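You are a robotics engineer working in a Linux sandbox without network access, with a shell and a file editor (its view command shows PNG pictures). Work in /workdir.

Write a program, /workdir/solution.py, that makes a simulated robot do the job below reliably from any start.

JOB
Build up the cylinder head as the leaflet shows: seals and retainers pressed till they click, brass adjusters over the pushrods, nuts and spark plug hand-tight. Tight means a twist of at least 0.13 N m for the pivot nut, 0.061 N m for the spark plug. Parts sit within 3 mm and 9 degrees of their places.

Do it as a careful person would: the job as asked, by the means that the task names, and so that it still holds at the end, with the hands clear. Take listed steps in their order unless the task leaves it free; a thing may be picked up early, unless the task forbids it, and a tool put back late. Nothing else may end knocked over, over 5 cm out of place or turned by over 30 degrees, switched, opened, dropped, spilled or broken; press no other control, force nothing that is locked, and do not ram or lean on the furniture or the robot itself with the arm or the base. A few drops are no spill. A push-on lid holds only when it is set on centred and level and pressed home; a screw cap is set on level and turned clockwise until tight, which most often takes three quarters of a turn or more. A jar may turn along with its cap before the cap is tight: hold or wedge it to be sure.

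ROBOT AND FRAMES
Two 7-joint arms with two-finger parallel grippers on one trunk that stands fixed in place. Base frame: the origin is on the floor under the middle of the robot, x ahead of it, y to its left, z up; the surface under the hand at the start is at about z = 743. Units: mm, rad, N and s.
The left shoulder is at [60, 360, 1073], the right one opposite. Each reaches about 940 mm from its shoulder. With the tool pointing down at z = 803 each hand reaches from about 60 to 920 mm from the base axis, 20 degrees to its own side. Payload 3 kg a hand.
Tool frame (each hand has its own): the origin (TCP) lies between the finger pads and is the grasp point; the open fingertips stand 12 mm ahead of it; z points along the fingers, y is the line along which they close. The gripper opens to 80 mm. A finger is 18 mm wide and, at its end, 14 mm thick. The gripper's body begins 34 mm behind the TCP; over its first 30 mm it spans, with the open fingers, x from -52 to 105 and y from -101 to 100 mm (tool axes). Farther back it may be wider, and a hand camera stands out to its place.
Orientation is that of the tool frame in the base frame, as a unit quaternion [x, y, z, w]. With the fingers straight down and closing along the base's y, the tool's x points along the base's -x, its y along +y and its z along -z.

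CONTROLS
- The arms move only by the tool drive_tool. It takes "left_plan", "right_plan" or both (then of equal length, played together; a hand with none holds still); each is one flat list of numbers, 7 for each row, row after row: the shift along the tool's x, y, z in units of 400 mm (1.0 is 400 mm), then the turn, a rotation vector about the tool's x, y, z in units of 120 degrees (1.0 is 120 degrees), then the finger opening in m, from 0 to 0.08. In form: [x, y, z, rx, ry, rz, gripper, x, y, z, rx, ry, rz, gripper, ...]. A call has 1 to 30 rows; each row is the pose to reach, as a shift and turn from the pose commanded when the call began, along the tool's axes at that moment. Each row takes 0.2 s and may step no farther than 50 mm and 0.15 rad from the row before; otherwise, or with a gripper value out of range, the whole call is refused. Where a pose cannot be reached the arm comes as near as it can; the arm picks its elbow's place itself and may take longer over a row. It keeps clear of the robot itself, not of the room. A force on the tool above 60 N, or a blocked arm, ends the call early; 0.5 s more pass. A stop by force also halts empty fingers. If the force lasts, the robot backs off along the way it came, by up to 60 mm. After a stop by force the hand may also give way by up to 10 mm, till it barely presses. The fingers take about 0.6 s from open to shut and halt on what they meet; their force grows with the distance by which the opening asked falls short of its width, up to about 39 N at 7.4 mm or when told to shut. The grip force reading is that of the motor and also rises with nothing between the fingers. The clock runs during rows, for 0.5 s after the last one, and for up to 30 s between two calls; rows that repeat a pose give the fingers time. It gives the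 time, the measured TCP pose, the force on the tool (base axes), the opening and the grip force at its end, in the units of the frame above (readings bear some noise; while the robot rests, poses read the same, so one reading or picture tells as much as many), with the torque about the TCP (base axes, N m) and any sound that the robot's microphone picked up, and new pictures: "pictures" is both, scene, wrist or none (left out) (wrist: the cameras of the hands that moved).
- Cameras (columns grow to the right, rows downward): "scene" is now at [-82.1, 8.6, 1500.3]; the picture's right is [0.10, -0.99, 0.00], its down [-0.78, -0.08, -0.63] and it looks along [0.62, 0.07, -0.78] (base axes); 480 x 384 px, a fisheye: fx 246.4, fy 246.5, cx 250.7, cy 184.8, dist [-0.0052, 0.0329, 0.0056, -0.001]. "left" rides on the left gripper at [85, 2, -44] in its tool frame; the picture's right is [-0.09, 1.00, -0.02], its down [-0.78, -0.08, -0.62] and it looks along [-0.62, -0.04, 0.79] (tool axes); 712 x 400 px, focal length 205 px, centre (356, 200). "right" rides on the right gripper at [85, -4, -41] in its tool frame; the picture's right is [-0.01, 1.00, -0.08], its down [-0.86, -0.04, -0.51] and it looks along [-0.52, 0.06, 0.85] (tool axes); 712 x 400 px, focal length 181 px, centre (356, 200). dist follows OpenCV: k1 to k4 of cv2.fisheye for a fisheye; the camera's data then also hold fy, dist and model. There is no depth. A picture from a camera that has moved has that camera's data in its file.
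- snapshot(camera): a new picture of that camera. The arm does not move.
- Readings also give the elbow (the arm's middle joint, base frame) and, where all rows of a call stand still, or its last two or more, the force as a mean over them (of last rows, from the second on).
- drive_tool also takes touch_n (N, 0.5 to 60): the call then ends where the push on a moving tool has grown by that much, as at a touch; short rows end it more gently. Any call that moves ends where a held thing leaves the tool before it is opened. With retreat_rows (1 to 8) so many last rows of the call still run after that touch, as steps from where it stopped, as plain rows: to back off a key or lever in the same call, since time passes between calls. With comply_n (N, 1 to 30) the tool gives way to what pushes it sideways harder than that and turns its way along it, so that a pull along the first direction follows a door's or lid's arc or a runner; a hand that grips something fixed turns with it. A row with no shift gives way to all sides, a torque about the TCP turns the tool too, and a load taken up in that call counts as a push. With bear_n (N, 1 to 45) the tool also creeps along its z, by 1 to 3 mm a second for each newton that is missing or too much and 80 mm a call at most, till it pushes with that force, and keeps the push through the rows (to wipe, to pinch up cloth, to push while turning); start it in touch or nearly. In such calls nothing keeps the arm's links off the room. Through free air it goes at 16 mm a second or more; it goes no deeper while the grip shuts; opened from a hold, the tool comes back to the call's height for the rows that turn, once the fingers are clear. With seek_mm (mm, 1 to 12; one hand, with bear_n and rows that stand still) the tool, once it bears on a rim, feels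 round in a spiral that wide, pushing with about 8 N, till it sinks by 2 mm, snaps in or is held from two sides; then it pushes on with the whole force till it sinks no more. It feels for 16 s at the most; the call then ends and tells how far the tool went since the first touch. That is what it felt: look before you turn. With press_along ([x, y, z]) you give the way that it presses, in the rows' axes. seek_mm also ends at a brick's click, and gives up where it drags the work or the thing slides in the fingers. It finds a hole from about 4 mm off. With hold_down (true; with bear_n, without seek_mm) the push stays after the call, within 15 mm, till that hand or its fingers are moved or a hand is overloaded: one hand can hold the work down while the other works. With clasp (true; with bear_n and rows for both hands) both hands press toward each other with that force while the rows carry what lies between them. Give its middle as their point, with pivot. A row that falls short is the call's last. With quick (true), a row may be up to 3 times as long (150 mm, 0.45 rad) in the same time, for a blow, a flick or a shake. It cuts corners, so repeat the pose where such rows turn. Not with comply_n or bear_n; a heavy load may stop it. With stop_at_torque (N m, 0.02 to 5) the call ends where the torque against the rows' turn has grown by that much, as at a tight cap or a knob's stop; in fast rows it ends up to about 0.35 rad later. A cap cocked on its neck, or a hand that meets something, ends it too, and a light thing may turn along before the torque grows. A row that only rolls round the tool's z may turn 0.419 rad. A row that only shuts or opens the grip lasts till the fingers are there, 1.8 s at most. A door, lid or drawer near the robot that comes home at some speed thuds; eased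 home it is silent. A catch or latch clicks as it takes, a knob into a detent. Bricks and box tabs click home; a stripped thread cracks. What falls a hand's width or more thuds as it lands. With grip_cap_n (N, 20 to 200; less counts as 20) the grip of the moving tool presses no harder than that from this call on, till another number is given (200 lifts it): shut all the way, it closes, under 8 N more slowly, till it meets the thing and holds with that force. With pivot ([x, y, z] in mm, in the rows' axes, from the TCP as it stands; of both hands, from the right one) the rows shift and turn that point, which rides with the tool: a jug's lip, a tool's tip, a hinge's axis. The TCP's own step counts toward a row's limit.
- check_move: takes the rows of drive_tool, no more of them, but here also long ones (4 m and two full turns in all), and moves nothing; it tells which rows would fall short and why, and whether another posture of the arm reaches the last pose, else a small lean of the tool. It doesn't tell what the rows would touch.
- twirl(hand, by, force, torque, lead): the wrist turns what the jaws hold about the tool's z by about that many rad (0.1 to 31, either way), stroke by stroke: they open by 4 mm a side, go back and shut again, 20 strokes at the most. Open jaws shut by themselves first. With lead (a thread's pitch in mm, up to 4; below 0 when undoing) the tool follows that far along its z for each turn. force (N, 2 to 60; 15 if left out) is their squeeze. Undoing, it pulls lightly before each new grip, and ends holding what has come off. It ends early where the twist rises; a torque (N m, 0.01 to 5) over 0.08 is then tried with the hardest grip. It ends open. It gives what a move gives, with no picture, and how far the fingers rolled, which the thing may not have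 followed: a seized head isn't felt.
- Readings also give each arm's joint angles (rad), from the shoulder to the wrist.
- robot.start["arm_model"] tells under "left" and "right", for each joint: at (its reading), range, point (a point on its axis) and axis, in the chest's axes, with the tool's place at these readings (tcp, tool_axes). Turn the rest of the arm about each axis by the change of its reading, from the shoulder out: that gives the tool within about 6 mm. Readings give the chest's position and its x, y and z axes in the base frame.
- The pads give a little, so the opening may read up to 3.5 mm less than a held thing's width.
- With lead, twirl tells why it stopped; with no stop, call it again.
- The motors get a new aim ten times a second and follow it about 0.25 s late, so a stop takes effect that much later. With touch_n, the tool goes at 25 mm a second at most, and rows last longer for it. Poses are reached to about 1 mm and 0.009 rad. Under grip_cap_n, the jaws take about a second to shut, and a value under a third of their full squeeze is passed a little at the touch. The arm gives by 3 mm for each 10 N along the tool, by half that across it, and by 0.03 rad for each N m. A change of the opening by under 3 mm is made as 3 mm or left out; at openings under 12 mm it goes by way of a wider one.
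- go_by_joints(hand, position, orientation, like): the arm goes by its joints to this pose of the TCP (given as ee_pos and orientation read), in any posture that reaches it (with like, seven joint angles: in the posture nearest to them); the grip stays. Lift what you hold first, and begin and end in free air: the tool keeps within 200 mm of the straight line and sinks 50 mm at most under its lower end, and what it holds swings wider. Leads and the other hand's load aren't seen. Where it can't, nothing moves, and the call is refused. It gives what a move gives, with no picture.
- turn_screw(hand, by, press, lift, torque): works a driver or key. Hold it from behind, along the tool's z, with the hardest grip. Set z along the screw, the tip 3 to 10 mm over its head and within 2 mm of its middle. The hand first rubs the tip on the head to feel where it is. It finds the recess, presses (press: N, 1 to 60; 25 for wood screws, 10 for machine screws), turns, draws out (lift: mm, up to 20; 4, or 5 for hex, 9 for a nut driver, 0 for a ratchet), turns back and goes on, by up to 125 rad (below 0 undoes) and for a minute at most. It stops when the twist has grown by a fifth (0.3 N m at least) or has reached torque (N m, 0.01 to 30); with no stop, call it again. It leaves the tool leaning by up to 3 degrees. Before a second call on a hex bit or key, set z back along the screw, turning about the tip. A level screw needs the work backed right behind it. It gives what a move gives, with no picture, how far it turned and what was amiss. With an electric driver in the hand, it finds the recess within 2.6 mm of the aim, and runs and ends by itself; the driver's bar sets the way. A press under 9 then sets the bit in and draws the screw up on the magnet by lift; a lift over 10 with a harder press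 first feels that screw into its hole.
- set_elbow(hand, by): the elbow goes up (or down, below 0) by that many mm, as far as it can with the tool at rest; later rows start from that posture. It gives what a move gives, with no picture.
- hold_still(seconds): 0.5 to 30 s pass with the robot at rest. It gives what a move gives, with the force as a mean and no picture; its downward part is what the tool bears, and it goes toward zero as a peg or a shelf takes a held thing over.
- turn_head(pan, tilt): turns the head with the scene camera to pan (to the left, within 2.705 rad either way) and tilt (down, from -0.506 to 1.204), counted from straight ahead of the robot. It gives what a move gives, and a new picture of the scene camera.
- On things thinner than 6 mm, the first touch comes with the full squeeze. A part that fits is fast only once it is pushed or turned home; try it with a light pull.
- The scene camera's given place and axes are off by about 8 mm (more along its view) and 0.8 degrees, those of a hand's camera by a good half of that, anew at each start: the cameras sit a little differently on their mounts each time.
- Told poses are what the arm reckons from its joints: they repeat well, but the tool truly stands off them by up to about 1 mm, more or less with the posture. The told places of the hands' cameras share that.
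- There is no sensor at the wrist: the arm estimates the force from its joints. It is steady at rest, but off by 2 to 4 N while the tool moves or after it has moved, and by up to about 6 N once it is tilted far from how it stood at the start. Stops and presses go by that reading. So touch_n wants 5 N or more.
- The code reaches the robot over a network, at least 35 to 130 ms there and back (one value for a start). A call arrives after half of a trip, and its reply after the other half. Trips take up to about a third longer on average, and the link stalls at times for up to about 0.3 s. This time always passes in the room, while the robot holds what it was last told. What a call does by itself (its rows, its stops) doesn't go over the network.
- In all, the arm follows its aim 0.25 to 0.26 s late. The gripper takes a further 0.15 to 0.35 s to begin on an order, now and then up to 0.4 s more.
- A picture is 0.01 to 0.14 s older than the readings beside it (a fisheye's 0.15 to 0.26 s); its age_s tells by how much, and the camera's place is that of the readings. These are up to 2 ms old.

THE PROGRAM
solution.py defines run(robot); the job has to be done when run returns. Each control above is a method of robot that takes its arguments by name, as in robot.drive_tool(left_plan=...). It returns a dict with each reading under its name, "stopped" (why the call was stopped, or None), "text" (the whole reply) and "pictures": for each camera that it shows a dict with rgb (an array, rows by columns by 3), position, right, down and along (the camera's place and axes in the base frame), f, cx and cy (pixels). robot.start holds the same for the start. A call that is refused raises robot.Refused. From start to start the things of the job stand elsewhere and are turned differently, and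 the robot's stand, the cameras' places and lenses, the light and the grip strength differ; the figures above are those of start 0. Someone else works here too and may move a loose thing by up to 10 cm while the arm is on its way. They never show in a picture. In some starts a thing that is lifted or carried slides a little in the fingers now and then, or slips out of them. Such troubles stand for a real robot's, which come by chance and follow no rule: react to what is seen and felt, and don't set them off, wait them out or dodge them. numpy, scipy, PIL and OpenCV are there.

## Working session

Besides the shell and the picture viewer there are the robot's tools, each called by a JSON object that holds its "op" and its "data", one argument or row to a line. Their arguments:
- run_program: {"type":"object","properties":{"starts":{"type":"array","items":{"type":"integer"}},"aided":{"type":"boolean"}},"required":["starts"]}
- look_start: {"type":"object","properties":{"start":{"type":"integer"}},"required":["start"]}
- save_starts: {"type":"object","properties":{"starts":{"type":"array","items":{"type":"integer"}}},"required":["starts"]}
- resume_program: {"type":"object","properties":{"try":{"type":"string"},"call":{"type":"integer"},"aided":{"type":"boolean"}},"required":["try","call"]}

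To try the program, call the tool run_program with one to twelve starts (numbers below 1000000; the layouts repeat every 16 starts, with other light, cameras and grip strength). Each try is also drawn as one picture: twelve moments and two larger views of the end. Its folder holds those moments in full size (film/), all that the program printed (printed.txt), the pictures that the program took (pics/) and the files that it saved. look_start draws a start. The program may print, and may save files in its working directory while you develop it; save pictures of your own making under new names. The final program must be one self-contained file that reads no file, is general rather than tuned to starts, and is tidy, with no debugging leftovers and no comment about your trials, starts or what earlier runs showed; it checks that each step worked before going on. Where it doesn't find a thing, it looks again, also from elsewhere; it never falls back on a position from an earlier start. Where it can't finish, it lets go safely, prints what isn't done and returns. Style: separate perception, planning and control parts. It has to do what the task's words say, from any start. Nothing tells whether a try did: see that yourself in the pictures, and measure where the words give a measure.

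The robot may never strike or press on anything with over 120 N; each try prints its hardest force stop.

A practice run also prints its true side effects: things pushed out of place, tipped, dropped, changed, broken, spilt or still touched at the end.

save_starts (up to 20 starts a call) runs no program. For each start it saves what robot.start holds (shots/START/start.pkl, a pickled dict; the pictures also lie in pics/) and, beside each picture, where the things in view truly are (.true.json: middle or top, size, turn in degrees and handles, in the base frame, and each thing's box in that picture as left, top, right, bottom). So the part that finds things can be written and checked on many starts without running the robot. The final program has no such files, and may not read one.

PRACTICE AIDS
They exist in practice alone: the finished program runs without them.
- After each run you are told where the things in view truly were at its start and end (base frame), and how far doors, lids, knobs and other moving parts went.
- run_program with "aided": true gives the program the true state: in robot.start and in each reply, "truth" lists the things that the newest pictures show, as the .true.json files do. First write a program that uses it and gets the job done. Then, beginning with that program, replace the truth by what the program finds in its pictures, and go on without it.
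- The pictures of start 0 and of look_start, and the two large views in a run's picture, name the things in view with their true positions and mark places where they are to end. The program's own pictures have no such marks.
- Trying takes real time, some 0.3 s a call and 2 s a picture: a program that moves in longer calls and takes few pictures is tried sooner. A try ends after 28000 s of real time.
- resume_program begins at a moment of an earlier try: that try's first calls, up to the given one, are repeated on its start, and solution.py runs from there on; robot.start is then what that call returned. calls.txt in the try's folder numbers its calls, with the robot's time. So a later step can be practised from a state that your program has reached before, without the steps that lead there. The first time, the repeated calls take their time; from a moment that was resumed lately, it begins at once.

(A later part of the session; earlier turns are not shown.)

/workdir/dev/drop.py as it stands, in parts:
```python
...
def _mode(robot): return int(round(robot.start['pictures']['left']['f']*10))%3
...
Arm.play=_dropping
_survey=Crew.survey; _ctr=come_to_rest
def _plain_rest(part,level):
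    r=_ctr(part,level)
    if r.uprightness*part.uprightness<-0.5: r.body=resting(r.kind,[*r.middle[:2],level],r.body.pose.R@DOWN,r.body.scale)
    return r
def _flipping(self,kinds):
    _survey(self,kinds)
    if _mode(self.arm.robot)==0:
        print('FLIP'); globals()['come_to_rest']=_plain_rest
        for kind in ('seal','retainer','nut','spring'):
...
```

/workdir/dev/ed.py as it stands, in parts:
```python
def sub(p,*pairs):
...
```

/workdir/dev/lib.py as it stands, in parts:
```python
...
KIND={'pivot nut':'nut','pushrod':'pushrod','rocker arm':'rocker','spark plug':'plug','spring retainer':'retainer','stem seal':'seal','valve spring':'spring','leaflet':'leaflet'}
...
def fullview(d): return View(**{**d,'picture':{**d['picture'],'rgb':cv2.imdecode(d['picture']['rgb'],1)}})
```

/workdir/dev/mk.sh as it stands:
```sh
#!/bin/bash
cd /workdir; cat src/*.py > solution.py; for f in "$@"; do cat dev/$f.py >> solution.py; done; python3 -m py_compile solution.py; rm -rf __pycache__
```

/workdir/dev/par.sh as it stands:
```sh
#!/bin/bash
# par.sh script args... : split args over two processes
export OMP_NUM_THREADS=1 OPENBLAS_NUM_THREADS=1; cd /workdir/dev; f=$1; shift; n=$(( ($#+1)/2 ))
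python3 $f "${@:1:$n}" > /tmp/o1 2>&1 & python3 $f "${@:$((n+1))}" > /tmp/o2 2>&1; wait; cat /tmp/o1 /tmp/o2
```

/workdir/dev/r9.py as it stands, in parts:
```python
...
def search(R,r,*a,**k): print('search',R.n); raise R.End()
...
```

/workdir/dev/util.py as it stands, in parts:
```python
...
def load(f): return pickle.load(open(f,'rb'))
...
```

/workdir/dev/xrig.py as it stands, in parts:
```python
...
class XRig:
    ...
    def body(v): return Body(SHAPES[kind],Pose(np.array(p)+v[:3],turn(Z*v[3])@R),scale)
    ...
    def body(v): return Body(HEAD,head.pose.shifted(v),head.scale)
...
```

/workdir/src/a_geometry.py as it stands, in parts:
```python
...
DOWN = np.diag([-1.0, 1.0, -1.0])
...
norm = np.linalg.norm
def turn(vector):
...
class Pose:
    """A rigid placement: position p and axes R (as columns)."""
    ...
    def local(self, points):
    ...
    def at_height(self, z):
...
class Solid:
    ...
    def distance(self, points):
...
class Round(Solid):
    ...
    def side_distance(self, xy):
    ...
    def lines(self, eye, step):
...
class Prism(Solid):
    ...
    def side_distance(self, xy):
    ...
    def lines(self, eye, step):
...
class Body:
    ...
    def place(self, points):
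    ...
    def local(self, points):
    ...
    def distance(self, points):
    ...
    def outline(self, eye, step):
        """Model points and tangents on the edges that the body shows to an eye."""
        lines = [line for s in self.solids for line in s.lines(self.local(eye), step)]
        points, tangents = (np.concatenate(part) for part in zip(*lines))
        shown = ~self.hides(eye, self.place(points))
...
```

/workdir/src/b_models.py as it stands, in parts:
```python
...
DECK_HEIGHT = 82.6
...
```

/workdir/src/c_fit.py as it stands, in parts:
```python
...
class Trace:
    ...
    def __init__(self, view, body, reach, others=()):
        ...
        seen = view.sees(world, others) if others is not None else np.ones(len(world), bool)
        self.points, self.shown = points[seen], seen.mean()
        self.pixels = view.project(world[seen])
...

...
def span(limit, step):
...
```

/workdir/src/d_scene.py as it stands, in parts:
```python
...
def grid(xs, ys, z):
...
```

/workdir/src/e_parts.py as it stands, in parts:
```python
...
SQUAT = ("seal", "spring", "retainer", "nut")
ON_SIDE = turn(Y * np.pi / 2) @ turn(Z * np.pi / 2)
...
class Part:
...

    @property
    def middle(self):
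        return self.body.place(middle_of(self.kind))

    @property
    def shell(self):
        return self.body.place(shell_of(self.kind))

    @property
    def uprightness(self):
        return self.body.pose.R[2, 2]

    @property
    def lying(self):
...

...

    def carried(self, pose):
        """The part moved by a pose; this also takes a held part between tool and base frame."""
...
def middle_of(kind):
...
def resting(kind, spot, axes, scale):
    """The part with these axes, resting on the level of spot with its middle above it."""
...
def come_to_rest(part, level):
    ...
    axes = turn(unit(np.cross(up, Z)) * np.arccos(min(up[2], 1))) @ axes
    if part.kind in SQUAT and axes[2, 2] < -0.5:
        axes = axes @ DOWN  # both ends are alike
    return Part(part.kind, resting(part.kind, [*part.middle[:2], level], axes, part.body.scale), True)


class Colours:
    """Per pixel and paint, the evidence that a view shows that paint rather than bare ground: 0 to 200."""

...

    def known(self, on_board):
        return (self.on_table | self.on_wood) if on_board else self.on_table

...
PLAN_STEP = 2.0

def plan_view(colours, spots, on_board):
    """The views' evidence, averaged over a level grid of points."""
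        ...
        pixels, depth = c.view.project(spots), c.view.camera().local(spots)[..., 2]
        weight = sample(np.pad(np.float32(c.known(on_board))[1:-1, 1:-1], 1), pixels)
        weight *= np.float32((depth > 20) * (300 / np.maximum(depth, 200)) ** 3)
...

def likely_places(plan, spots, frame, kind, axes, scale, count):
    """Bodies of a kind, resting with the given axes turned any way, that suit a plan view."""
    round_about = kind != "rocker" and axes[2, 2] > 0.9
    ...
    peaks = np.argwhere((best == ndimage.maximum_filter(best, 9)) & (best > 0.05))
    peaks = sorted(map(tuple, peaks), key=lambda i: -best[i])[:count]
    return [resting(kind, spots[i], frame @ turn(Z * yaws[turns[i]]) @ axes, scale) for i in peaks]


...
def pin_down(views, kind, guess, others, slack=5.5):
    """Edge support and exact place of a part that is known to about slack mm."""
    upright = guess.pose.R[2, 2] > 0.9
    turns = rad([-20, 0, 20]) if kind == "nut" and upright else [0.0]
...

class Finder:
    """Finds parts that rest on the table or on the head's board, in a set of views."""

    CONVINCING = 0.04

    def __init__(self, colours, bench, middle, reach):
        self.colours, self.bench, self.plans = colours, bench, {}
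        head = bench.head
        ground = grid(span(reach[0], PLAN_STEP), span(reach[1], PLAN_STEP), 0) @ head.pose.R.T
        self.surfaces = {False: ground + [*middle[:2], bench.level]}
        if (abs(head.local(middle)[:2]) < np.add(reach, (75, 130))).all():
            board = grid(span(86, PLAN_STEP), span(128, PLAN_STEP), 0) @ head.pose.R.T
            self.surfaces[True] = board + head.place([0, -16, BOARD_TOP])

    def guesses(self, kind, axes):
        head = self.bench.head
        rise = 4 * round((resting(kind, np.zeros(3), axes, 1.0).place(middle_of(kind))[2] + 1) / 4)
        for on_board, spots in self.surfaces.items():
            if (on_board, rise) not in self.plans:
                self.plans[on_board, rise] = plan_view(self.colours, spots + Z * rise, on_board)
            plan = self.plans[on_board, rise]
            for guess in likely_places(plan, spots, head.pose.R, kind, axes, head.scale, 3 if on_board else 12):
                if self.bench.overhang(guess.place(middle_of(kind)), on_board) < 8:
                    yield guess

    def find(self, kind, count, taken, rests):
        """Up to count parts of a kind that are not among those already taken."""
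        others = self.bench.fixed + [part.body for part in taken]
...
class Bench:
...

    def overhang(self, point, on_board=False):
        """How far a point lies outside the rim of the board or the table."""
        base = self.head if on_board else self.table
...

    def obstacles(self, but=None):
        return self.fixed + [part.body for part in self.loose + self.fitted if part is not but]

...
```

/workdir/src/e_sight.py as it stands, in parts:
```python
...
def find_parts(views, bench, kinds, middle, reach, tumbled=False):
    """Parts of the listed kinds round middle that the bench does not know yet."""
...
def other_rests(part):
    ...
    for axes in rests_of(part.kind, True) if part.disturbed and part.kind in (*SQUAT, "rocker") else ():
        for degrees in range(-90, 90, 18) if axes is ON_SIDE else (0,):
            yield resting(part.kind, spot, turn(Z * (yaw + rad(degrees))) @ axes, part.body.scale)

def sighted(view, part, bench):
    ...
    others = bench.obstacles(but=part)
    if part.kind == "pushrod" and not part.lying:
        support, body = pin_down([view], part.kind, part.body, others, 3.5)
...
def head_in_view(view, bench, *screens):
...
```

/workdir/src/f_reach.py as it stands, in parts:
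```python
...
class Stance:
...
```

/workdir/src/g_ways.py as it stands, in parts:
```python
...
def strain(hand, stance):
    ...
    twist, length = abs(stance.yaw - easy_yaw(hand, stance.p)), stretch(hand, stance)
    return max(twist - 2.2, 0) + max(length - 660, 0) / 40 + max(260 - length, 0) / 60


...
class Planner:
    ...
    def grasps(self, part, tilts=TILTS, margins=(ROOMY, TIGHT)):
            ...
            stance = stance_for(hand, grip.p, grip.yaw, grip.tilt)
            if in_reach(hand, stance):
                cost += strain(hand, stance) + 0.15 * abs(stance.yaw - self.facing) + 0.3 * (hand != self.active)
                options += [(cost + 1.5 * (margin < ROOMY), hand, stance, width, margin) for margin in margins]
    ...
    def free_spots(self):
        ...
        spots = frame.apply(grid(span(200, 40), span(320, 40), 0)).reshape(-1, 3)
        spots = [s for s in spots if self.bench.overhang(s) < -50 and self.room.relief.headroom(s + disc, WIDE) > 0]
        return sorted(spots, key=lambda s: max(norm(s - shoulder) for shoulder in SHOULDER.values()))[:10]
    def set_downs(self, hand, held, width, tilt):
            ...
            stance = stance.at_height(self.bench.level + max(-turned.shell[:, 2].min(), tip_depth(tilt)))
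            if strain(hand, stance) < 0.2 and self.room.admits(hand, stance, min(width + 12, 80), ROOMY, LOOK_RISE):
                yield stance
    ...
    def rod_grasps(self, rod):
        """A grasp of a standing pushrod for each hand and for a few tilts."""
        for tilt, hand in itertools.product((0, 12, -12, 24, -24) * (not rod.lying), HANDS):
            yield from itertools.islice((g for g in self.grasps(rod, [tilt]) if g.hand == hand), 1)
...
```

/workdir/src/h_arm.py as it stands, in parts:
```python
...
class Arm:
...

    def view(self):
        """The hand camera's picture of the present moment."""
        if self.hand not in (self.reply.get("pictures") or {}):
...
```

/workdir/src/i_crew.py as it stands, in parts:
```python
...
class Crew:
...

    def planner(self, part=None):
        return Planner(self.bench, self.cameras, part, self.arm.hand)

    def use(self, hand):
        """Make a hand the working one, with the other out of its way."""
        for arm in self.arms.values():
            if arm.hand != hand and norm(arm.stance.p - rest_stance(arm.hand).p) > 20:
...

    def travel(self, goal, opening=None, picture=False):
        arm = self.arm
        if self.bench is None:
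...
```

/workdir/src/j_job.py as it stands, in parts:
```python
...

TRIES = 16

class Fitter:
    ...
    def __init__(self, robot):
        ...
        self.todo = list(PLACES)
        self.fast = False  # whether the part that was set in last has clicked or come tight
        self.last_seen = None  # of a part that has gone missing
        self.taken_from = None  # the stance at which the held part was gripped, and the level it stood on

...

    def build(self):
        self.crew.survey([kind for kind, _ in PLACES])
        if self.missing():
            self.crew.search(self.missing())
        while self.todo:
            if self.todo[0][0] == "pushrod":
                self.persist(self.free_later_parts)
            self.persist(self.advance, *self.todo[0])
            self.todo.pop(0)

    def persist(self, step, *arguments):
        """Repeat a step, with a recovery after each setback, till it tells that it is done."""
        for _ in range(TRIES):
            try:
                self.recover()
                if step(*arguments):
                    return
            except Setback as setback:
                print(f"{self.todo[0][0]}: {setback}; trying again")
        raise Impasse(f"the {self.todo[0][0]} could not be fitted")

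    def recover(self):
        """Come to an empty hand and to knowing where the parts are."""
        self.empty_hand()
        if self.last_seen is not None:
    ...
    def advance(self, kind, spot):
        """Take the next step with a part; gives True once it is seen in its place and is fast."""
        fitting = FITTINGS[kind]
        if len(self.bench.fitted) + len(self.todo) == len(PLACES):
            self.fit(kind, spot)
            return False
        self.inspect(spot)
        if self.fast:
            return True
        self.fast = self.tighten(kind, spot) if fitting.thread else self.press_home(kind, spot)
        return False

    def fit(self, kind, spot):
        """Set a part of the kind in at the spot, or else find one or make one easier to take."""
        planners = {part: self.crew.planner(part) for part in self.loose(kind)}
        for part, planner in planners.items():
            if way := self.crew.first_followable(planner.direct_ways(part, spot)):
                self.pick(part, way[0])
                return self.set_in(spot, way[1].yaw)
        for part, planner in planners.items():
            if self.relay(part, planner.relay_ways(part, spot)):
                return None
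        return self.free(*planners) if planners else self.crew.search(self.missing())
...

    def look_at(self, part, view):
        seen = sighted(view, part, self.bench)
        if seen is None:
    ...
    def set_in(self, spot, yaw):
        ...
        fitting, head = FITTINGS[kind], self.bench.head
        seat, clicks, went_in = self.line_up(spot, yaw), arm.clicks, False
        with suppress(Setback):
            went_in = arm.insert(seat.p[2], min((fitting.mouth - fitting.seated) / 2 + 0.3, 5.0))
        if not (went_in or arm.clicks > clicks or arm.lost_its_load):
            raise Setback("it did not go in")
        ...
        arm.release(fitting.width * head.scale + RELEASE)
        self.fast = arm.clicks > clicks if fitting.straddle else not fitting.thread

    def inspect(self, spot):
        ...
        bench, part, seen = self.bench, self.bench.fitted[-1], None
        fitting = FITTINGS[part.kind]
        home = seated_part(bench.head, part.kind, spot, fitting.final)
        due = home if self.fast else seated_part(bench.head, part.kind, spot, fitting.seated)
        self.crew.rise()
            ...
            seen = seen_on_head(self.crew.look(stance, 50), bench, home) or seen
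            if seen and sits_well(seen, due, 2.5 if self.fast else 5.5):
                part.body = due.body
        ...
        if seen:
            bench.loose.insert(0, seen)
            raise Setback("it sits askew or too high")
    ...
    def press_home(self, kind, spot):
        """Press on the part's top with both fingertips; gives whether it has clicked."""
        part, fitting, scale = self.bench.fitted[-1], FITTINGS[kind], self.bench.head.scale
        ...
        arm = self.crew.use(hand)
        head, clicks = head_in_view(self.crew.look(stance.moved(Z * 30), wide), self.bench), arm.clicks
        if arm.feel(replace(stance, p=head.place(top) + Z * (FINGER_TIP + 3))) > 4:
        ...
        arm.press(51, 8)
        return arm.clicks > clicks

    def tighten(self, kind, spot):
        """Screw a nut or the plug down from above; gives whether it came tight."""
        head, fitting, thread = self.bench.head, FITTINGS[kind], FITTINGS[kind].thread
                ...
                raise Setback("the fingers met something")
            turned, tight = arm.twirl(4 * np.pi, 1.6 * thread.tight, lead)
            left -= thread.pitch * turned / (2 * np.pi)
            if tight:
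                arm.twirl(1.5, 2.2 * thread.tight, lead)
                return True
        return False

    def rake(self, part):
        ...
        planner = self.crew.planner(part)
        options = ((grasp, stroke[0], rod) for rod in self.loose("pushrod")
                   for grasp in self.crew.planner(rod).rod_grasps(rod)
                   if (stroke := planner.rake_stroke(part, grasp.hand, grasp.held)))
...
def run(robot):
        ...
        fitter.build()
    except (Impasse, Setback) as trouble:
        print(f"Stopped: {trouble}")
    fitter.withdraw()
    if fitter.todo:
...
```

```bash
cd /workdir/dev && python3 r8.py 016_start48 016_start50 016_start54 016_start59 017_start49 017_start55 2>&1 | cut -c1-220 | grep -v "^    "; for s in 016_start48 016_start50 016_start54 016_start59 017_start49 017_start55; do echo $s; tail -n 3 ../runs/$s/printed.txt | cut -c1-150; done; python3 r8.py $(cd ../runs; ls -d 01[1-5]*) 2>&1 | cut -c1-220 | grep -v "^    "
```

```text
016_start48 241 row 7 dt 4.4 z [ 11.  34.  68. 102. 125. 137. 137. 137.] at [408.7, -365.2, 894.3] grip 44.7
   was spark plug [392.0, -371.0, 754.0] -69.0 [743.0, 764.0]
016_start50 143 row 5 dt 1.5 z [12. 37. 49. 49. 49. 49.] at [497.4, 185.3, 807.2] grip 51.1
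   was rocker arm [493.0, 194.0, 753.0] -157.0 [744.0, 762.0]
016_start54 193 row 22 dt 5.4 z [10. 31. 52. 62. 62. 62. 62. 62. 62. 62. 62. 61. 61. 61. 61. 61. 61. 61. 61. 49. 27. 15.] at [622.6, -44.7, 767.9] grip 36.1
   was rocker arm [726.0, -248.0, 747.0] 63.0 [738.0, 755.0]
016_start59 158 row 5 dt 1.5 z [ 14.  41.  81. 122. 149. 162.] at [511.4, 85.3, 871.5] grip 34.3
   was rocker arm [511.0, 85.0, 745.0] 64.0 [735.0, 754.0]
017_start49 60 row 7 dt 1.8 z [12. 35. 47. 47. 47. 47. 59. 83.] at [469.1, -206.0, 802.0] grip 49.0
   was stem seal [471.0, -241.0, 741.0] 69.0 [736.0, 747.0]
017_start55 67 row 12 dt 2.9 z [ 12.  36.  48.  48.  48.  48.  48.  48.  61.  86. 123. 148. 160.] at [551.7, -13.0, 907.3] grip 52.2
   was valve spring [509.0, 84.0, 752.0] -84.0 [738.0, 765.0]
017_start55 216 row 7 dt 1.8 z [12. 35. 47. 47. 47. 47. 47. 60.] at [550.0, -286.2, 801.3] grip 51.6
   was pivot nut [529.0, -326.0, 744.0] -166.0 [738.0, 751.0]
016_start48
plug: it did not go in; trying again
plug: it did not go in; trying again
The cylinder head is built up.
016_start50
retainer: the retainer is not where it was; trying again
rocker: the rocker slipped out of the fingers; trying again
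The cylinder head is built up.
016_start54
rocker: the rocker slipped out of the fingers; trying again
The cylinder head is built up.
016_start59
seal: the seal is not where it was; trying again
rocker: the rocker slipped out of the fingers; trying again
The cylinder head is built up.
017_start49
seal: the seal slipped out of the fingers; trying again
Stopped: the seal could not be fitted
Not done: seal, spring, spring, retainer, retainer, pushrod, pushrod, rocker, rocker, nut, nut, plug
017_start55
nut: the nut slipped out of the fingers; trying again
Stopped: a nut lies where the hands cannot get at it
Not done: nut, plug
Traceback (most recent call last):
  File "/workdir/dev/r8.py", line 3, in <module>
  File "/workdir/dev/util.py", line 11, in load
FileNotFoundError: [Errno 2] No such file or directory: '/workdir/runs/011_start13/log.pkl'
```

```bash
cd /workdir/dev && cat > x.py <<'E'
from ed import sub
sub('a_geometry.py',
("""        lines = [line for s in self.solids for line in s.lines(self.local(eye), step)]
""","""        lines = [np.zeros((2, 0, 3))] + [line for s in self.solids for line in s.lines(self.local(eye), step)]
"""))
sub('c_fit.py',("points[seen], seen.mean()","points[seen], seen.sum() / max(len(seen), 1)"))
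sub('e_parts.py',
("""    if part.kind in SQUAT and axes[2, 2] < -0.5:
""","""    if part.kind == "spring" and axes[2, 2] < -0.5:
"""),
("""class Colours:
""",'''def turned_over(part):
    return part.carried(Pose(part.middle, DOWN) @ Pose(-part.middle))


class Colours:
'''),
("upright = guess.pose.R[2, 2] > 0.9","upright = abs(guess.pose.R[2, 2]) > 0.9"),
("""    def obstacles(self, but=None):
""","""    def is_on_head(self, part):
        return self.head.local(part.middle)[2] > -DECK_HEIGHT / 4

    def obstacles(self, but=None):
"""))
sub('e_sight.py',
("""        for degrees in range(-90, 90, 18) if axes is ON_SIDE else (0,):
""","""        for degrees in range(-90, 90, 18) if axes is ON_SIDE else [0] * (part.lying or part.kind == "rocker"):
"""))
sub('g_ways.py',
("""    return max(twist - 2.2, 0) + max(length - 660, 0) / 40 + max(260 - length, 0) / 60
""","""    excesses = twist - 2.2, (length - 660) / 40, (260 - length) / 60, 3 * (0.2 - wrist_bend(hand, stance))
    return sum(max(excess, 0) for excess in excesses)
"""),
("""            if in_reach(hand, stance):
                cost +=""","""            if in_reach(hand, stance) and wrist_bend(hand, stance) > -0.15:
                cost +="""),
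("if strain(hand, stance) < 0.2 and","if strain(hand, stance) < 0.3 and"))
sub('h_arm.py',
('''    def view(self):
''','''    @property
    def flipped(self):
        return abs(self.reading("joint angles")[4]) > 2

    def swing_to(self, stance):
        """Go to a stance by the joints, into a posture like the one at the start."""
        self.order(self.robot.go_by_joints, hand=self.hand, position=stance.p.tolist(),
                   orientation=Rotation.from_matrix(stance.pose.R).as_quat().tolist(),
                   like=list(self.robot.start[f"{self.hand}_joint angles"]))
        self.accept_pose()

    def view(self):
'''))
sub('i_crew.py',
("""    def planner(self, part=None):
""","""    @property
    def clicks(self):
        return sum(arm.clicks for arm in self.arms.values())

    def planner(self, part=None):
"""),
('''        """Make a hand the working one, with the other out of its way."""
''','''        """Make a hand the working one, with the other out of its way. Both are empty."""
        if self.arm.flipped:
            self.unwind()
'''),
("""    def travel(self, goal, opening=None, picture=False):
""",'''    def unwind(self):
        """Take an arm whose wrist has flipped over high up, and swing it back to rest."""
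        with suppress(Setback):
            self.arm.go(self.arm.stance.at_height(TRANSIT_HEIGHT), stride=25)
        if self.arm.pose.p[2] > TRANSIT_HEIGHT - 40:
            with suppress(Setback):
                self.arm.swing_to(rest_stance(self.arm.hand))

    def travel(self, goal, opening=None, picture=False):
'''))
sub('j_job.py',
("TRIES = 16","TRIES = 24"),
("""        self.fast = False  # whether the part that was set in last has clicked or come tight
""","""        self.clicks, self.efforts, self.tight = 0, 0, False  # clicks before, and progress since, the last setting in
"""),
("""    def build(self):
""","""    def is_fast(self, kind):
        fitting = FITTINGS[kind]
        return self.tight if fitting.thread else self.crew.clicks > self.clicks or not fitting.straddle

    def build(self):
"""),
(("""        fitting = FITTINGS[kind]
        if len(self.bench.fitted) + len(self.todo)""","""        for part, planner in planners.items():
"""),'''        if len(self.bench.fitted) + len(self.todo) == len(PLACES):
            self.fit(kind, spot)
            return False
        self.inspect(spot)
        if self.is_fast(kind):
            return True
        if self.efforts == 2:
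            part = self.bench.fitted.pop()
            self.bench.loose.append(turned_over(part) if kind in SQUAT else part)
            raise Setback("it does not come fast; it may be upside down or cocked")
        (self.tighten if FITTINGS[kind].thread else self.press_home)(kind, spot)
        self.efforts += 1
        return False

    def fit(self, kind, spot):
        """Set a part of the kind in at the spot, or else find one or make one easier to take."""
        parts = list(filter(self.bench.is_on_head, self.loose(kind))) or self.loose(kind)
        planners = {part: self.crew.planner(part) for part in parts}
'''),
("""        seat, clicks, went_in = self.line_up(spot, yaw), arm.clicks, False
""","""        seat, went_in = self.line_up(spot, yaw), False
        self.clicks, self.efforts, self.tight = self.crew.clicks, 0, False
"""),
("went_in or arm.clicks > clicks or","went_in or self.crew.clicks > self.clicks or"),
("""        self.fast = arm.clicks > clicks if fitting.straddle else not fitting.thread
""",""),
("""        fitting = FITTINGS[part.kind]
        home =""","""        fitting, fast = FITTINGS[part.kind], self.is_fast(part.kind)
        home ="""),
("due = home if self.fast else","due = home if fast else"),
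("2.5 if self.fast else","2.5 if fast else"),
("""            self.fast = False
            return
""","""            self.tight = False
            return
"""),
("bench.loose.insert(0, seen)","bench.loose.append(seen)"),
("both fingertips; gives whether it has clicked.","both fingertips, till it clicks."),
("head, clicks = head_in_view(self.crew.look(stance.moved(Z * 30), wide), self.bench), arm.clicks","head = head_in_view(self.crew.look(stance.moved(Z * 30), wide), self.bench)"),
("""        return arm.clicks > clicks
""",""),
("down from above; gives whether it came tight.","down from above, till it is tight."),
("""            turned, tight = arm.twirl(""","""            turned, self.tight = arm.twirl("""),
("""            if tight:
                arm.twirl(1.5, 2.2 * thread.tight, lead)
                return True
        return False
""","""            if self.tight:
                arm.twirl(1.5, 2.2 * thread.tight, lead)
                return
"""),
("""    except (Impasse, Setback) as trouble:
        print(f"Stopped: {trouble}")
""","""    except Exception as trouble:
        print(f"Stopped: {trouble!r}")
"""))
E
python3 x.py && sed -n 1,30p ../src/j_job.py >/dev/null && ./par.sh t9.py 0 1 2 3 4 5 6 7 8 9 10 11 12 13 14 15
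```

```text
0 13: [roc [-143.  -48.] relay R21/0>0W[-161.  161.]]
Traceback (most recent call last):
  File "/workdir/dev/t9.py", line 13, in <module>
    b,cams=load_bench(s); act='right'; out=[]; f=heading(b.head.pose.R[:,0]); print(s,len(b.loose),end=': ')
           ~~~~~~~~~~^^^
  File "/workdir/dev/t9.py", line 3, in load_bench
    V,h,r,l=load_scene(s); b=Bench(h,r,l); f=f'/tmp/bench{s}.pkl'
            ~~~~~~~~~~^^^
  File "/workdir/dev/lib.py", line 45, in load_scene
    V,h=load_cal(s); r,l=[Body(S,Pose(p,R),sc) for S,(p,R,sc) in zip((RACK,LEAFLET),load(f'/tmp/fix{s}.pkl'))]
        ~~~~~~~~^^^
  File "/workdir/dev/lib.py", line 41, in load_cal
    V,_=load_survey(s); p,R,sc,fx=load(f'/tmp/cal{s}.pkl')
        ~~~~~~~~~~~^^^
  File "/workdir/dev/lib.py", line 28, in load_survey
    st,log,p,R,sc=load(surveys()[s]); fx={h:np.zeros(6) for h in HANDS}
                       ~~~~~~~~~^^^
KeyError: 1
8 13: [plu [ -38. -272.] relay R17/0>45[-175.   -8.]]
9 13: [nut [83. -1.] 12rake left yaw 0 dir 75] (2s)
10 13: 
11 13: [plu [ 126. -303.] relay R71/-18>-45[-175. -133.]]
12 13: 
13 13: [sea [82. 25.] 12rake left yaw -30 dir 75] (3s)
14 13: [plu [ 109. -286.] relay R44/0>45[-160.  105.]]
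Traceback (most recent call last):
  File "/workdir/dev/t9.py", line 13, in <module>
    b,cams=load_bench(s); act='right'; out=[]; f=heading(b.head.pose.R[:,0]); print(s,len(b.loose),end=': ')
           ~~~~~~~~~~^^^
  File "/workdir/dev/t9.py", line 3, in load_bench
    V,h,r,l=load_scene(s); b=Bench(h,r,l); f=f'/tmp/bench{s}.pkl'
            ~~~~~~~~~~^^^
  File "/workdir/dev/lib.py", line 45, in load_scene
    V,h=load_cal(s); r,l=[Body(S,Pose(p,R),sc) for S,(p,R,sc) in zip((RACK,LEAFLET),load(f'/tmp/fix{s}.pkl'))]
        ~~~~~~~~^^^
  File "/workdir/dev/lib.py", line 41, in load_cal
    V,_=load_survey(s); p,R,sc,fx=load(f'/tmp/cal{s}.pkl')
        ~~~~~~~~~~~^^^
  File "/workdir/dev/lib.py", line 28, in load_survey
    st,log,p,R,sc=load(surveys()[s]); fx={h:np.zeros(6) for h in HANDS}
                       ~~~~~~~~~^^^
KeyError: 15
```

```bash
cd /workdir/dev && S=$(ls /tmp/bench*.pkl | sed 's/[^0-9]//g' | sort -n | tr '\n' ' '); echo $S; ./par.sh t9.py $S
```

```text
0 3 4 5 7 8 9 10 11 12 13 14 18 33 38
0 13: [roc [-143.  -48.] relay R21/0>0W[-161.  161.]]
3 13: [nut [ 71. 112.] 0rake right yaw 15 dir 30] (2s)
4 13: 
5 13: [ret [ 90. -19.] 0rake right yaw -45 dir -75] (2s)
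7 13: [plu [   2. -288.] relay R-6/0>-0*W[-161.  118.]]
8 13: [plu [ -38. -272.] relay R17/0>45[-175.   -8.]]
9 13: [nut [83. -1.] 12rake left yaw 0 dir 75] (2s)
10 13: 
11 13: [plu [ 126. -303.] relay R71/-18>-45[-175. -133.]]
12 13: 
13 13: [sea [82. 25.] 12rake left yaw -30 dir 75] (3s)
14 13: [plu [ 109. -286.] relay R44/0>45[-160.  105.]]
18 13: [plu [ 107. -309.] relay R72/0>0*[-169.   -0.]]
33 13: [ret [111.  38.] 0rake left yaw -15 dir 90] (4s), [plu [ 105. -368.] relay R-1/0>45[-163.   -8.]]
38 13: 
```

```bash
cd /workdir/dev && cat > x.py <<'E'
from ed import sub
sub('e_parts.py',
(('''class Finder:
''','''    def find(self, kind, count, taken, rests):
'''),'''class Finder:
    """Finds parts that rest on the table, the head's board or the rack, in a set of views."""

    CONVINCING = 0.04

    def __init__(self, colours, bench, middle, reach):
        def ground(centre, size):
            return grid(span(size[0], PLAN_STEP), span(size[1], PLAN_STEP), 0) @ bench.head.pose.R.T + centre

        self.colours, self.bench, self.plans = colours, bench, {}
        self.surfaces = [(bench.table, ground([*middle[:2], bench.level], reach))]
        for base in (bench.head, bench.rack):
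            centre = base.place([*base.solids[0].corners.mean(0), base.solids[0].z1])
            if (abs((centre - middle) @ bench.head.pose.R)[:2] < np.add(reach, (75, 115))).all():
                self.surfaces.append((base, ground(centre, (86, 128))))

    def guesses(self, kind, axes):
        head = self.bench.head
        rise = 4 * round((resting(kind, np.zeros(3), axes, 1.0).place(middle_of(kind))[2] + 1) / 4)
        for index, (base, spots) in enumerate(self.surfaces):
            if (index, rise) not in self.plans:
                self.plans[index, rise] = plan_view(self.colours, spots + Z * rise, on_wood=index > 0)
            places = likely_places(self.plans[index, rise], spots, head.pose.R, kind, axes, head.scale)
            within = (guess for guess in places if overhang(base, guess.place(middle_of(kind))) < 8)
            yield from itertools.islice(within, 3 if index else 10)

'''),
('''class Finder:
''','''def overhang(base, point):
    """How far a point lies outside the rim of the table, the head's board or the rack."""
    return base.solids[0].side_distance(base.local(point)[None, :2])[0]


class Finder:
'''),
(('''    def overhang(self, point, on_board=False):
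''','''    def is_on_head('''),''),
("def known(self, on_board):\n        return (self.on_table | self.on_wood) if on_board else","def known(self, on_wood):\n        return (self.on_table | self.on_wood) if on_wood else"),
("def plan_view(colours, spots, on_board):","def plan_view(colours, spots, on_wood):"),
("c.known(on_board)","c.known(on_wood)"),
("def likely_places(plan, spots, frame, kind, axes, scale, count):","def likely_places(plan, spots, frame, kind, axes, scale):"),
("turned any way, that suit a plan view.","turned any way, that suit a plan view; the best first."),
("""    peaks = sorted(map(tuple, peaks), key=lambda i: -best[i])[:count]
    return [resting(kind, spots[i], frame @ turn(Z * yaws[turns[i]]) @ axes, scale) for i in peaks]
""","""    for peak in sorted(map(tuple, peaks), key=lambda i: -best[i]):
        yield resting(kind, spots[peak], frame @ turn(Z * yaws[turns[peak]]) @ axes, scale)
"""))
sub('g_ways.py',("self.bench.overhang(s) < -50","overhang(self.bench.table, s) < -50"))
sub('j_job.py',
("TRIES = 24","MOST_STEPS, MOST_REPEATS = 30, 5"),
(("""        while self.todo:
""","""    def recover(self):
"""),'''        while self.todo:
            self.persist(*self.todo[0])
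            self.todo.pop(0)

    def persist(self, kind, spot):
        """Go on with a part, with a recovery after each setback, till it is done."""
        setbacks = Counter()
        for _ in range(MOST_STEPS):
            try:
                self.recover()
                if self.advance(kind, spot):
                    return
            except Setback as setback:
                print(f"{kind}: {setback}")
                setbacks[str(setback)] += 1
                if setbacks[str(setback)] > MOST_REPEATS:
                    break
        raise Impasse(f"the {kind} could not be fitted")

'''),
(('''    def fit(self, kind, spot):
''','''    def look_at(self, part, view):
'''),'''    def fit(self, kind, spot):
        """Set a part of the kind in at the spot, or else find one or make one easier to take."""
        if kind == "pushrod" and any(map(self.rake, self.hemmed_in())):
            return
        parts = list(filter(self.bench.is_on_head, self.loose(kind))) or self.loose(kind)
        planners = {part: self.crew.planner(part) for part in parts}
        for part, planner in planners.items():
            if way := self.crew.first_followable(planner.direct_ways(part, spot)):
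                self.pick(part, way[0])
                self.set_in(spot, way[1].yaw)
                return
        if not parts:
            self.crew.search(self.missing())
            if not self.loose(kind):
                raise Setback("it is nowhere to be seen")
        elif not (any(self.relay(p, planners[p].relay_ways(p, spot)) for p in parts) or any(map(self.free, parts))):
            self.bench.loose = [p for p in self.bench.loose if p not in parts or self.bench.is_on_head(p)]
            raise Setback("it lies where the hands cannot get at it")

    def hemmed_in(self):
        """The loose parts that no grasp reaches; they have to be raked out while a pushrod is still at hand."""
        return [part for part in self.bench.loose if not any(self.crew.planner(part).grasps(part))]

    def relay(self, part, ways):
        """Pick a part up and set it down again in one of these ways; gives whether that was possible."""
        if way := self.crew.first_followable(ways):
            self.pick(part, way[0])
            self.put_down(way[1])
        return bool(way)

    def free(self, part):
        """Get at a part: by raking it out, by clearing a neighbour away, or by a very close grip."""
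        neighbours = [p for p in self.bench.loose
                      if p is not part and not p.is_standing_rod and p.body.distance(part.shell).min() < 35]
        return (self.rake(part) or any(self.relay(p, self.crew.planner(p).relays(p)) for p in neighbours)
                or any(self.relay(part, self.crew.planner(part).relays(part, margins=[m])) for m in (SNUG, 0)))

'''),
("""        options = ((grasp, stroke[0], rod) for rod in self.loose("pushrod")
""","""        rods = [rod for rod in self.bench.loose if rod.is_standing_rod and not part.is_standing_rod]
        options = ((grasp, stroke[0], rod) for rod in rods
"""))
sub('g_ways.py',("(0, 12, -12, 24, -24) * (not rod.lying)","(0, 12, -12, 24, -24)"))
sub('e_parts.py',("""    @property
    def level_axis(self):
""","""    @property
    def is_standing_rod(self):
        return self.kind == "pushrod" and not self.lying

    @property
    def level_axis(self):
"""))
sub('e_sight.py',('if part.kind == "pushrod" and not part.lying:','if part.is_standing_rod:'))
E
python3 x.py; cat r11.py r12.py
```

```text
from lib import *
import io,contextlib
from r6h import slimview
for tag in sys.argv[1:]:
    out=[]
    def on_s(R,r,view,part,bench):
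        if part.disturbed or r is None:
            out.append(dict(what='sight',tag=tag,n=R.n,view=slimview(view),part=port(part,R.G),index=bench.loose.index(part),bench=port(bench,R.G),seen=r and port(r,R.G),truth=R.log[R.n][2].get('truth',[])))
    def on_f(R,r,views,bench,kinds,middle,reach,tumbled=False):
        if tumbled and sum(e['what']=='search' for e in out)<9: out.append(dict(what='search',tag=tag,n=R.n,views=[slimview(v) for v in views],bench=port(bench,R.G),kinds=kinds,middle=middle,reach=reach,found=port(r,R.G),truth=sum((e[2].get('truth',[]) for e in R.log[R.n-5:R.n+1]),[])))
    with contextlib.redirect_stdout(io.StringIO()): replay(tag,sighted=on_s,find_parts=on_f)
    pickle.dump(out,open(f'/workdir/keep/ev_d{tag}.pkl','wb'))
from lib import *
ims=[]
for e in events('sight'):
    p=e['part']; T=[t for t in e['truth'] if KIND[t['name']]==p.kind]
    t=min(T,key=lambda t:norm(t['centre']-p.middle)) if T else None
    s=e['seen']; v=fullview(e['view'])
    if t is None or norm(t['centre']-p.middle)>25: print(e['tag'],e['n'],p.kind,'ABSENT','seen' if s else ''); continue
    hz=t['centre'][2]-e['bench'].level
    print(e['tag'],e['n'],p.kind,'true h %.1f'%hz,'ext',np.ptp(t['foot_top_z']),'yaw',t['yaw'],'| believed up %.0f off %.1f'%(p.uprightness,norm(t['centre']-p.middle)),'| seen',s and 'up %.0f off %.1f'%(s.uprightness,norm(t['centre']-s.middle)))
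    if sum(k==(e['tag'],p.kind) for k,_ in ims)<2 and (p.uprightness<.5 or (s and s.uprightness<.5) or p.kind=='retainer' and hz>7) and p.kind!='plug':
        c=v.project(np.array(t['centre'])); im=cv2.getRectSubPix(v.rgb,(70,70) if p.kind!='rocker' else (130,130),tuple(c)); im=cv2.resize(im,(280,280),interpolation=cv2.INTER_CUBIC)[::-1,::-1].copy()
        cv2.putText(im,f"{e['tag']} {e['n']}",(3,16),0,.55,(255,0,0),1); ims.append(((e['tag'],p.kind),im))
montage([i for _,i in ims],5,'/workdir/v/a.png')
```

```bash
cd /workdir/dev && cat > r16.py <<'E'
from lib import *
for tag in sys.argv[1:]:
  for e in load(f'/workdir/keep/ev_d{tag}.pkl'):
    if e['what']!='search' or len(e['views'])>4: continue
    V=[fullview(v) for v in e['views']]; b=e['bench']; t0=time.time()
    F=find_parts(V,b,e['kinds'],e['middle'],e['reach'],True)
    def d(p):
        T=[t for t in e['truth'] if KIND[t['name']]==p.kind]
        return '%s up%.0f h%.0f off %.0f'%(p.kind,p.uprightness,p.middle[2]-b.level,min([norm(t['centre']-p.middle) for t in T]+[999]))
    a,c=[d(p) for p in e['found']],[d(p) for p in F]
    if a!=c or not c or any(int(x.split()[-1])>5 for x in c): print(tag,e['n'],e['kinds'],'was',a,'now',c,'%.1fs'%(time.time()-t0))
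E
./par.sh r16.py 77 78 79 80 81 82 84 86 87 88 90 91
```

```text
77 164 ['retainer'] was [] now ['retainer up0 h12 off 4'] 1.0s
79 122 ['retainer'] was ['retainer up1 h4 off 5'] now ['retainer up0 h10 off 1'] 1.0s
80 273 ['nut'] was ['nut up0 h25 off 161'] now ['nut up0 h25 off 161'] 0.8s
80 310 ['nut'] was [] now [] 0.6s
86 152 ['retainer'] was ['retainer up1 h4 off 5'] now ['retainer up0 h10 off 2'] 0.8s
86 184 ['retainer'] was [] now ['retainer up0 h10 off 2'] 0.7s
87 223 ['pushrod'] was [] now [] 0.7s
87 261 ['pushrod'] was [] now [] 0.8s
Traceback (most recent call last):
  File "/workdir/dev/r16.py", line 10, in <module>
    a,c=[d(p) for p in e['found']],[d(p) for p in F]
         ~^^^
  File "/workdir/dev/r16.py", line 8, in d
    T=[t for t in e['truth'] if KIND[t['name']]==p.kind]
                                ~~~~^^^^^^^^^^^
KeyError: 'top tool cabinet drawer'
```

```bash
cd /workdir/dev && sed -i "s/KIND\[t\['name'\]\]/KIND.get(t['name'])/" r16.py && ./par.sh r16.py 88 90 91 81; python3 - <<'E'
from lib import *
for e in load('/workdir/keep/ev_d80.pkl'):
    if e['what']=='search' and e['n']>270:
        b=e['bench']; print(e['n'],len(e['views']),b.head.local(e['middle']),{tuple(b.head.local(t['centre']).round()) for t in e['truth'] if t['name']=='pivot nut'},[b.head.local(p.middle) for p in e['found']])
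E
tail -n 6 ../runs/018_start80/printed.txt
```

```text
91 157 ['pushrod'] was ['pushrod up0 h22 off 214'] now ['pushrod up0 h37 off 2'] 1.1s
273 3 [ 41.416 143.116  90.21 ] {(np.float64(-129.0), np.float64(43.0), np.float64(-77.0)), (np.float64(48.0), np.float64(167.0), np.float64(-77.0))} [array([-49.961, -98.368, -57.271])]
310 3 [-49.961 -98.368 -57.271] {(np.float64(0.0), np.float64(23.0), np.float64(53.0)), (np.float64(48.0), np.float64(167.0), np.float64(-77.0))} []
333 12 [0. 0. 0.] {(np.float64(0.0), np.float64(23.0), np.float64(53.0)), (np.float64(48.0), np.float64(167.0), np.float64(-77.0))} [array([ 49.33 , 165.211, -76.048])]
376 3 [-118.129 -179.505   69.127] {(np.float64(0.0), np.float64(-21.0), np.float64(53.0)), (np.float64(0.0), np.float64(23.0), np.float64(53.0))} [array([ -71.19 , -167.421,  -72.31 ])]
nut: the nut slipped out of the fingers; trying again
nut: the nut is not where it was; trying again
nut: the nut lies another way; trying again
DROP plug 8 1186.0
plug: the plug slipped out of the fingers; trying again
The cylinder head is built up.
```

```bash
cd /workdir/dev && grep -l FLIP ../runs/019*/printed.txt; python3 - <<'E'
s=open('drop.py').read()
i=s.index('_survey=Crew.survey')
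s=s[:i]+'''_survey=Crew.survey
def _flipping(self,kinds):
    _survey(self,kinds)
    if _mode(self.arm.robot)==0:
        print('FLIP')
        for kind in ('seal','retainer','nut'):
            p=next(p for p in self.bench.loose if p.kind==kind); p.body=turned_over(p).body
Crew.survey=_flipping
'''
open('drop.py','w').write(s)
E
./mk.sh drop rec; du -sh ../runs; df -h /workdir | tail -1
```

```text
../runs/019_start92/printed.txt
../runs/019_start95/printed.txt
2.5G	../runs
/dev/vda        252G  4.4G   77G   6% /
```

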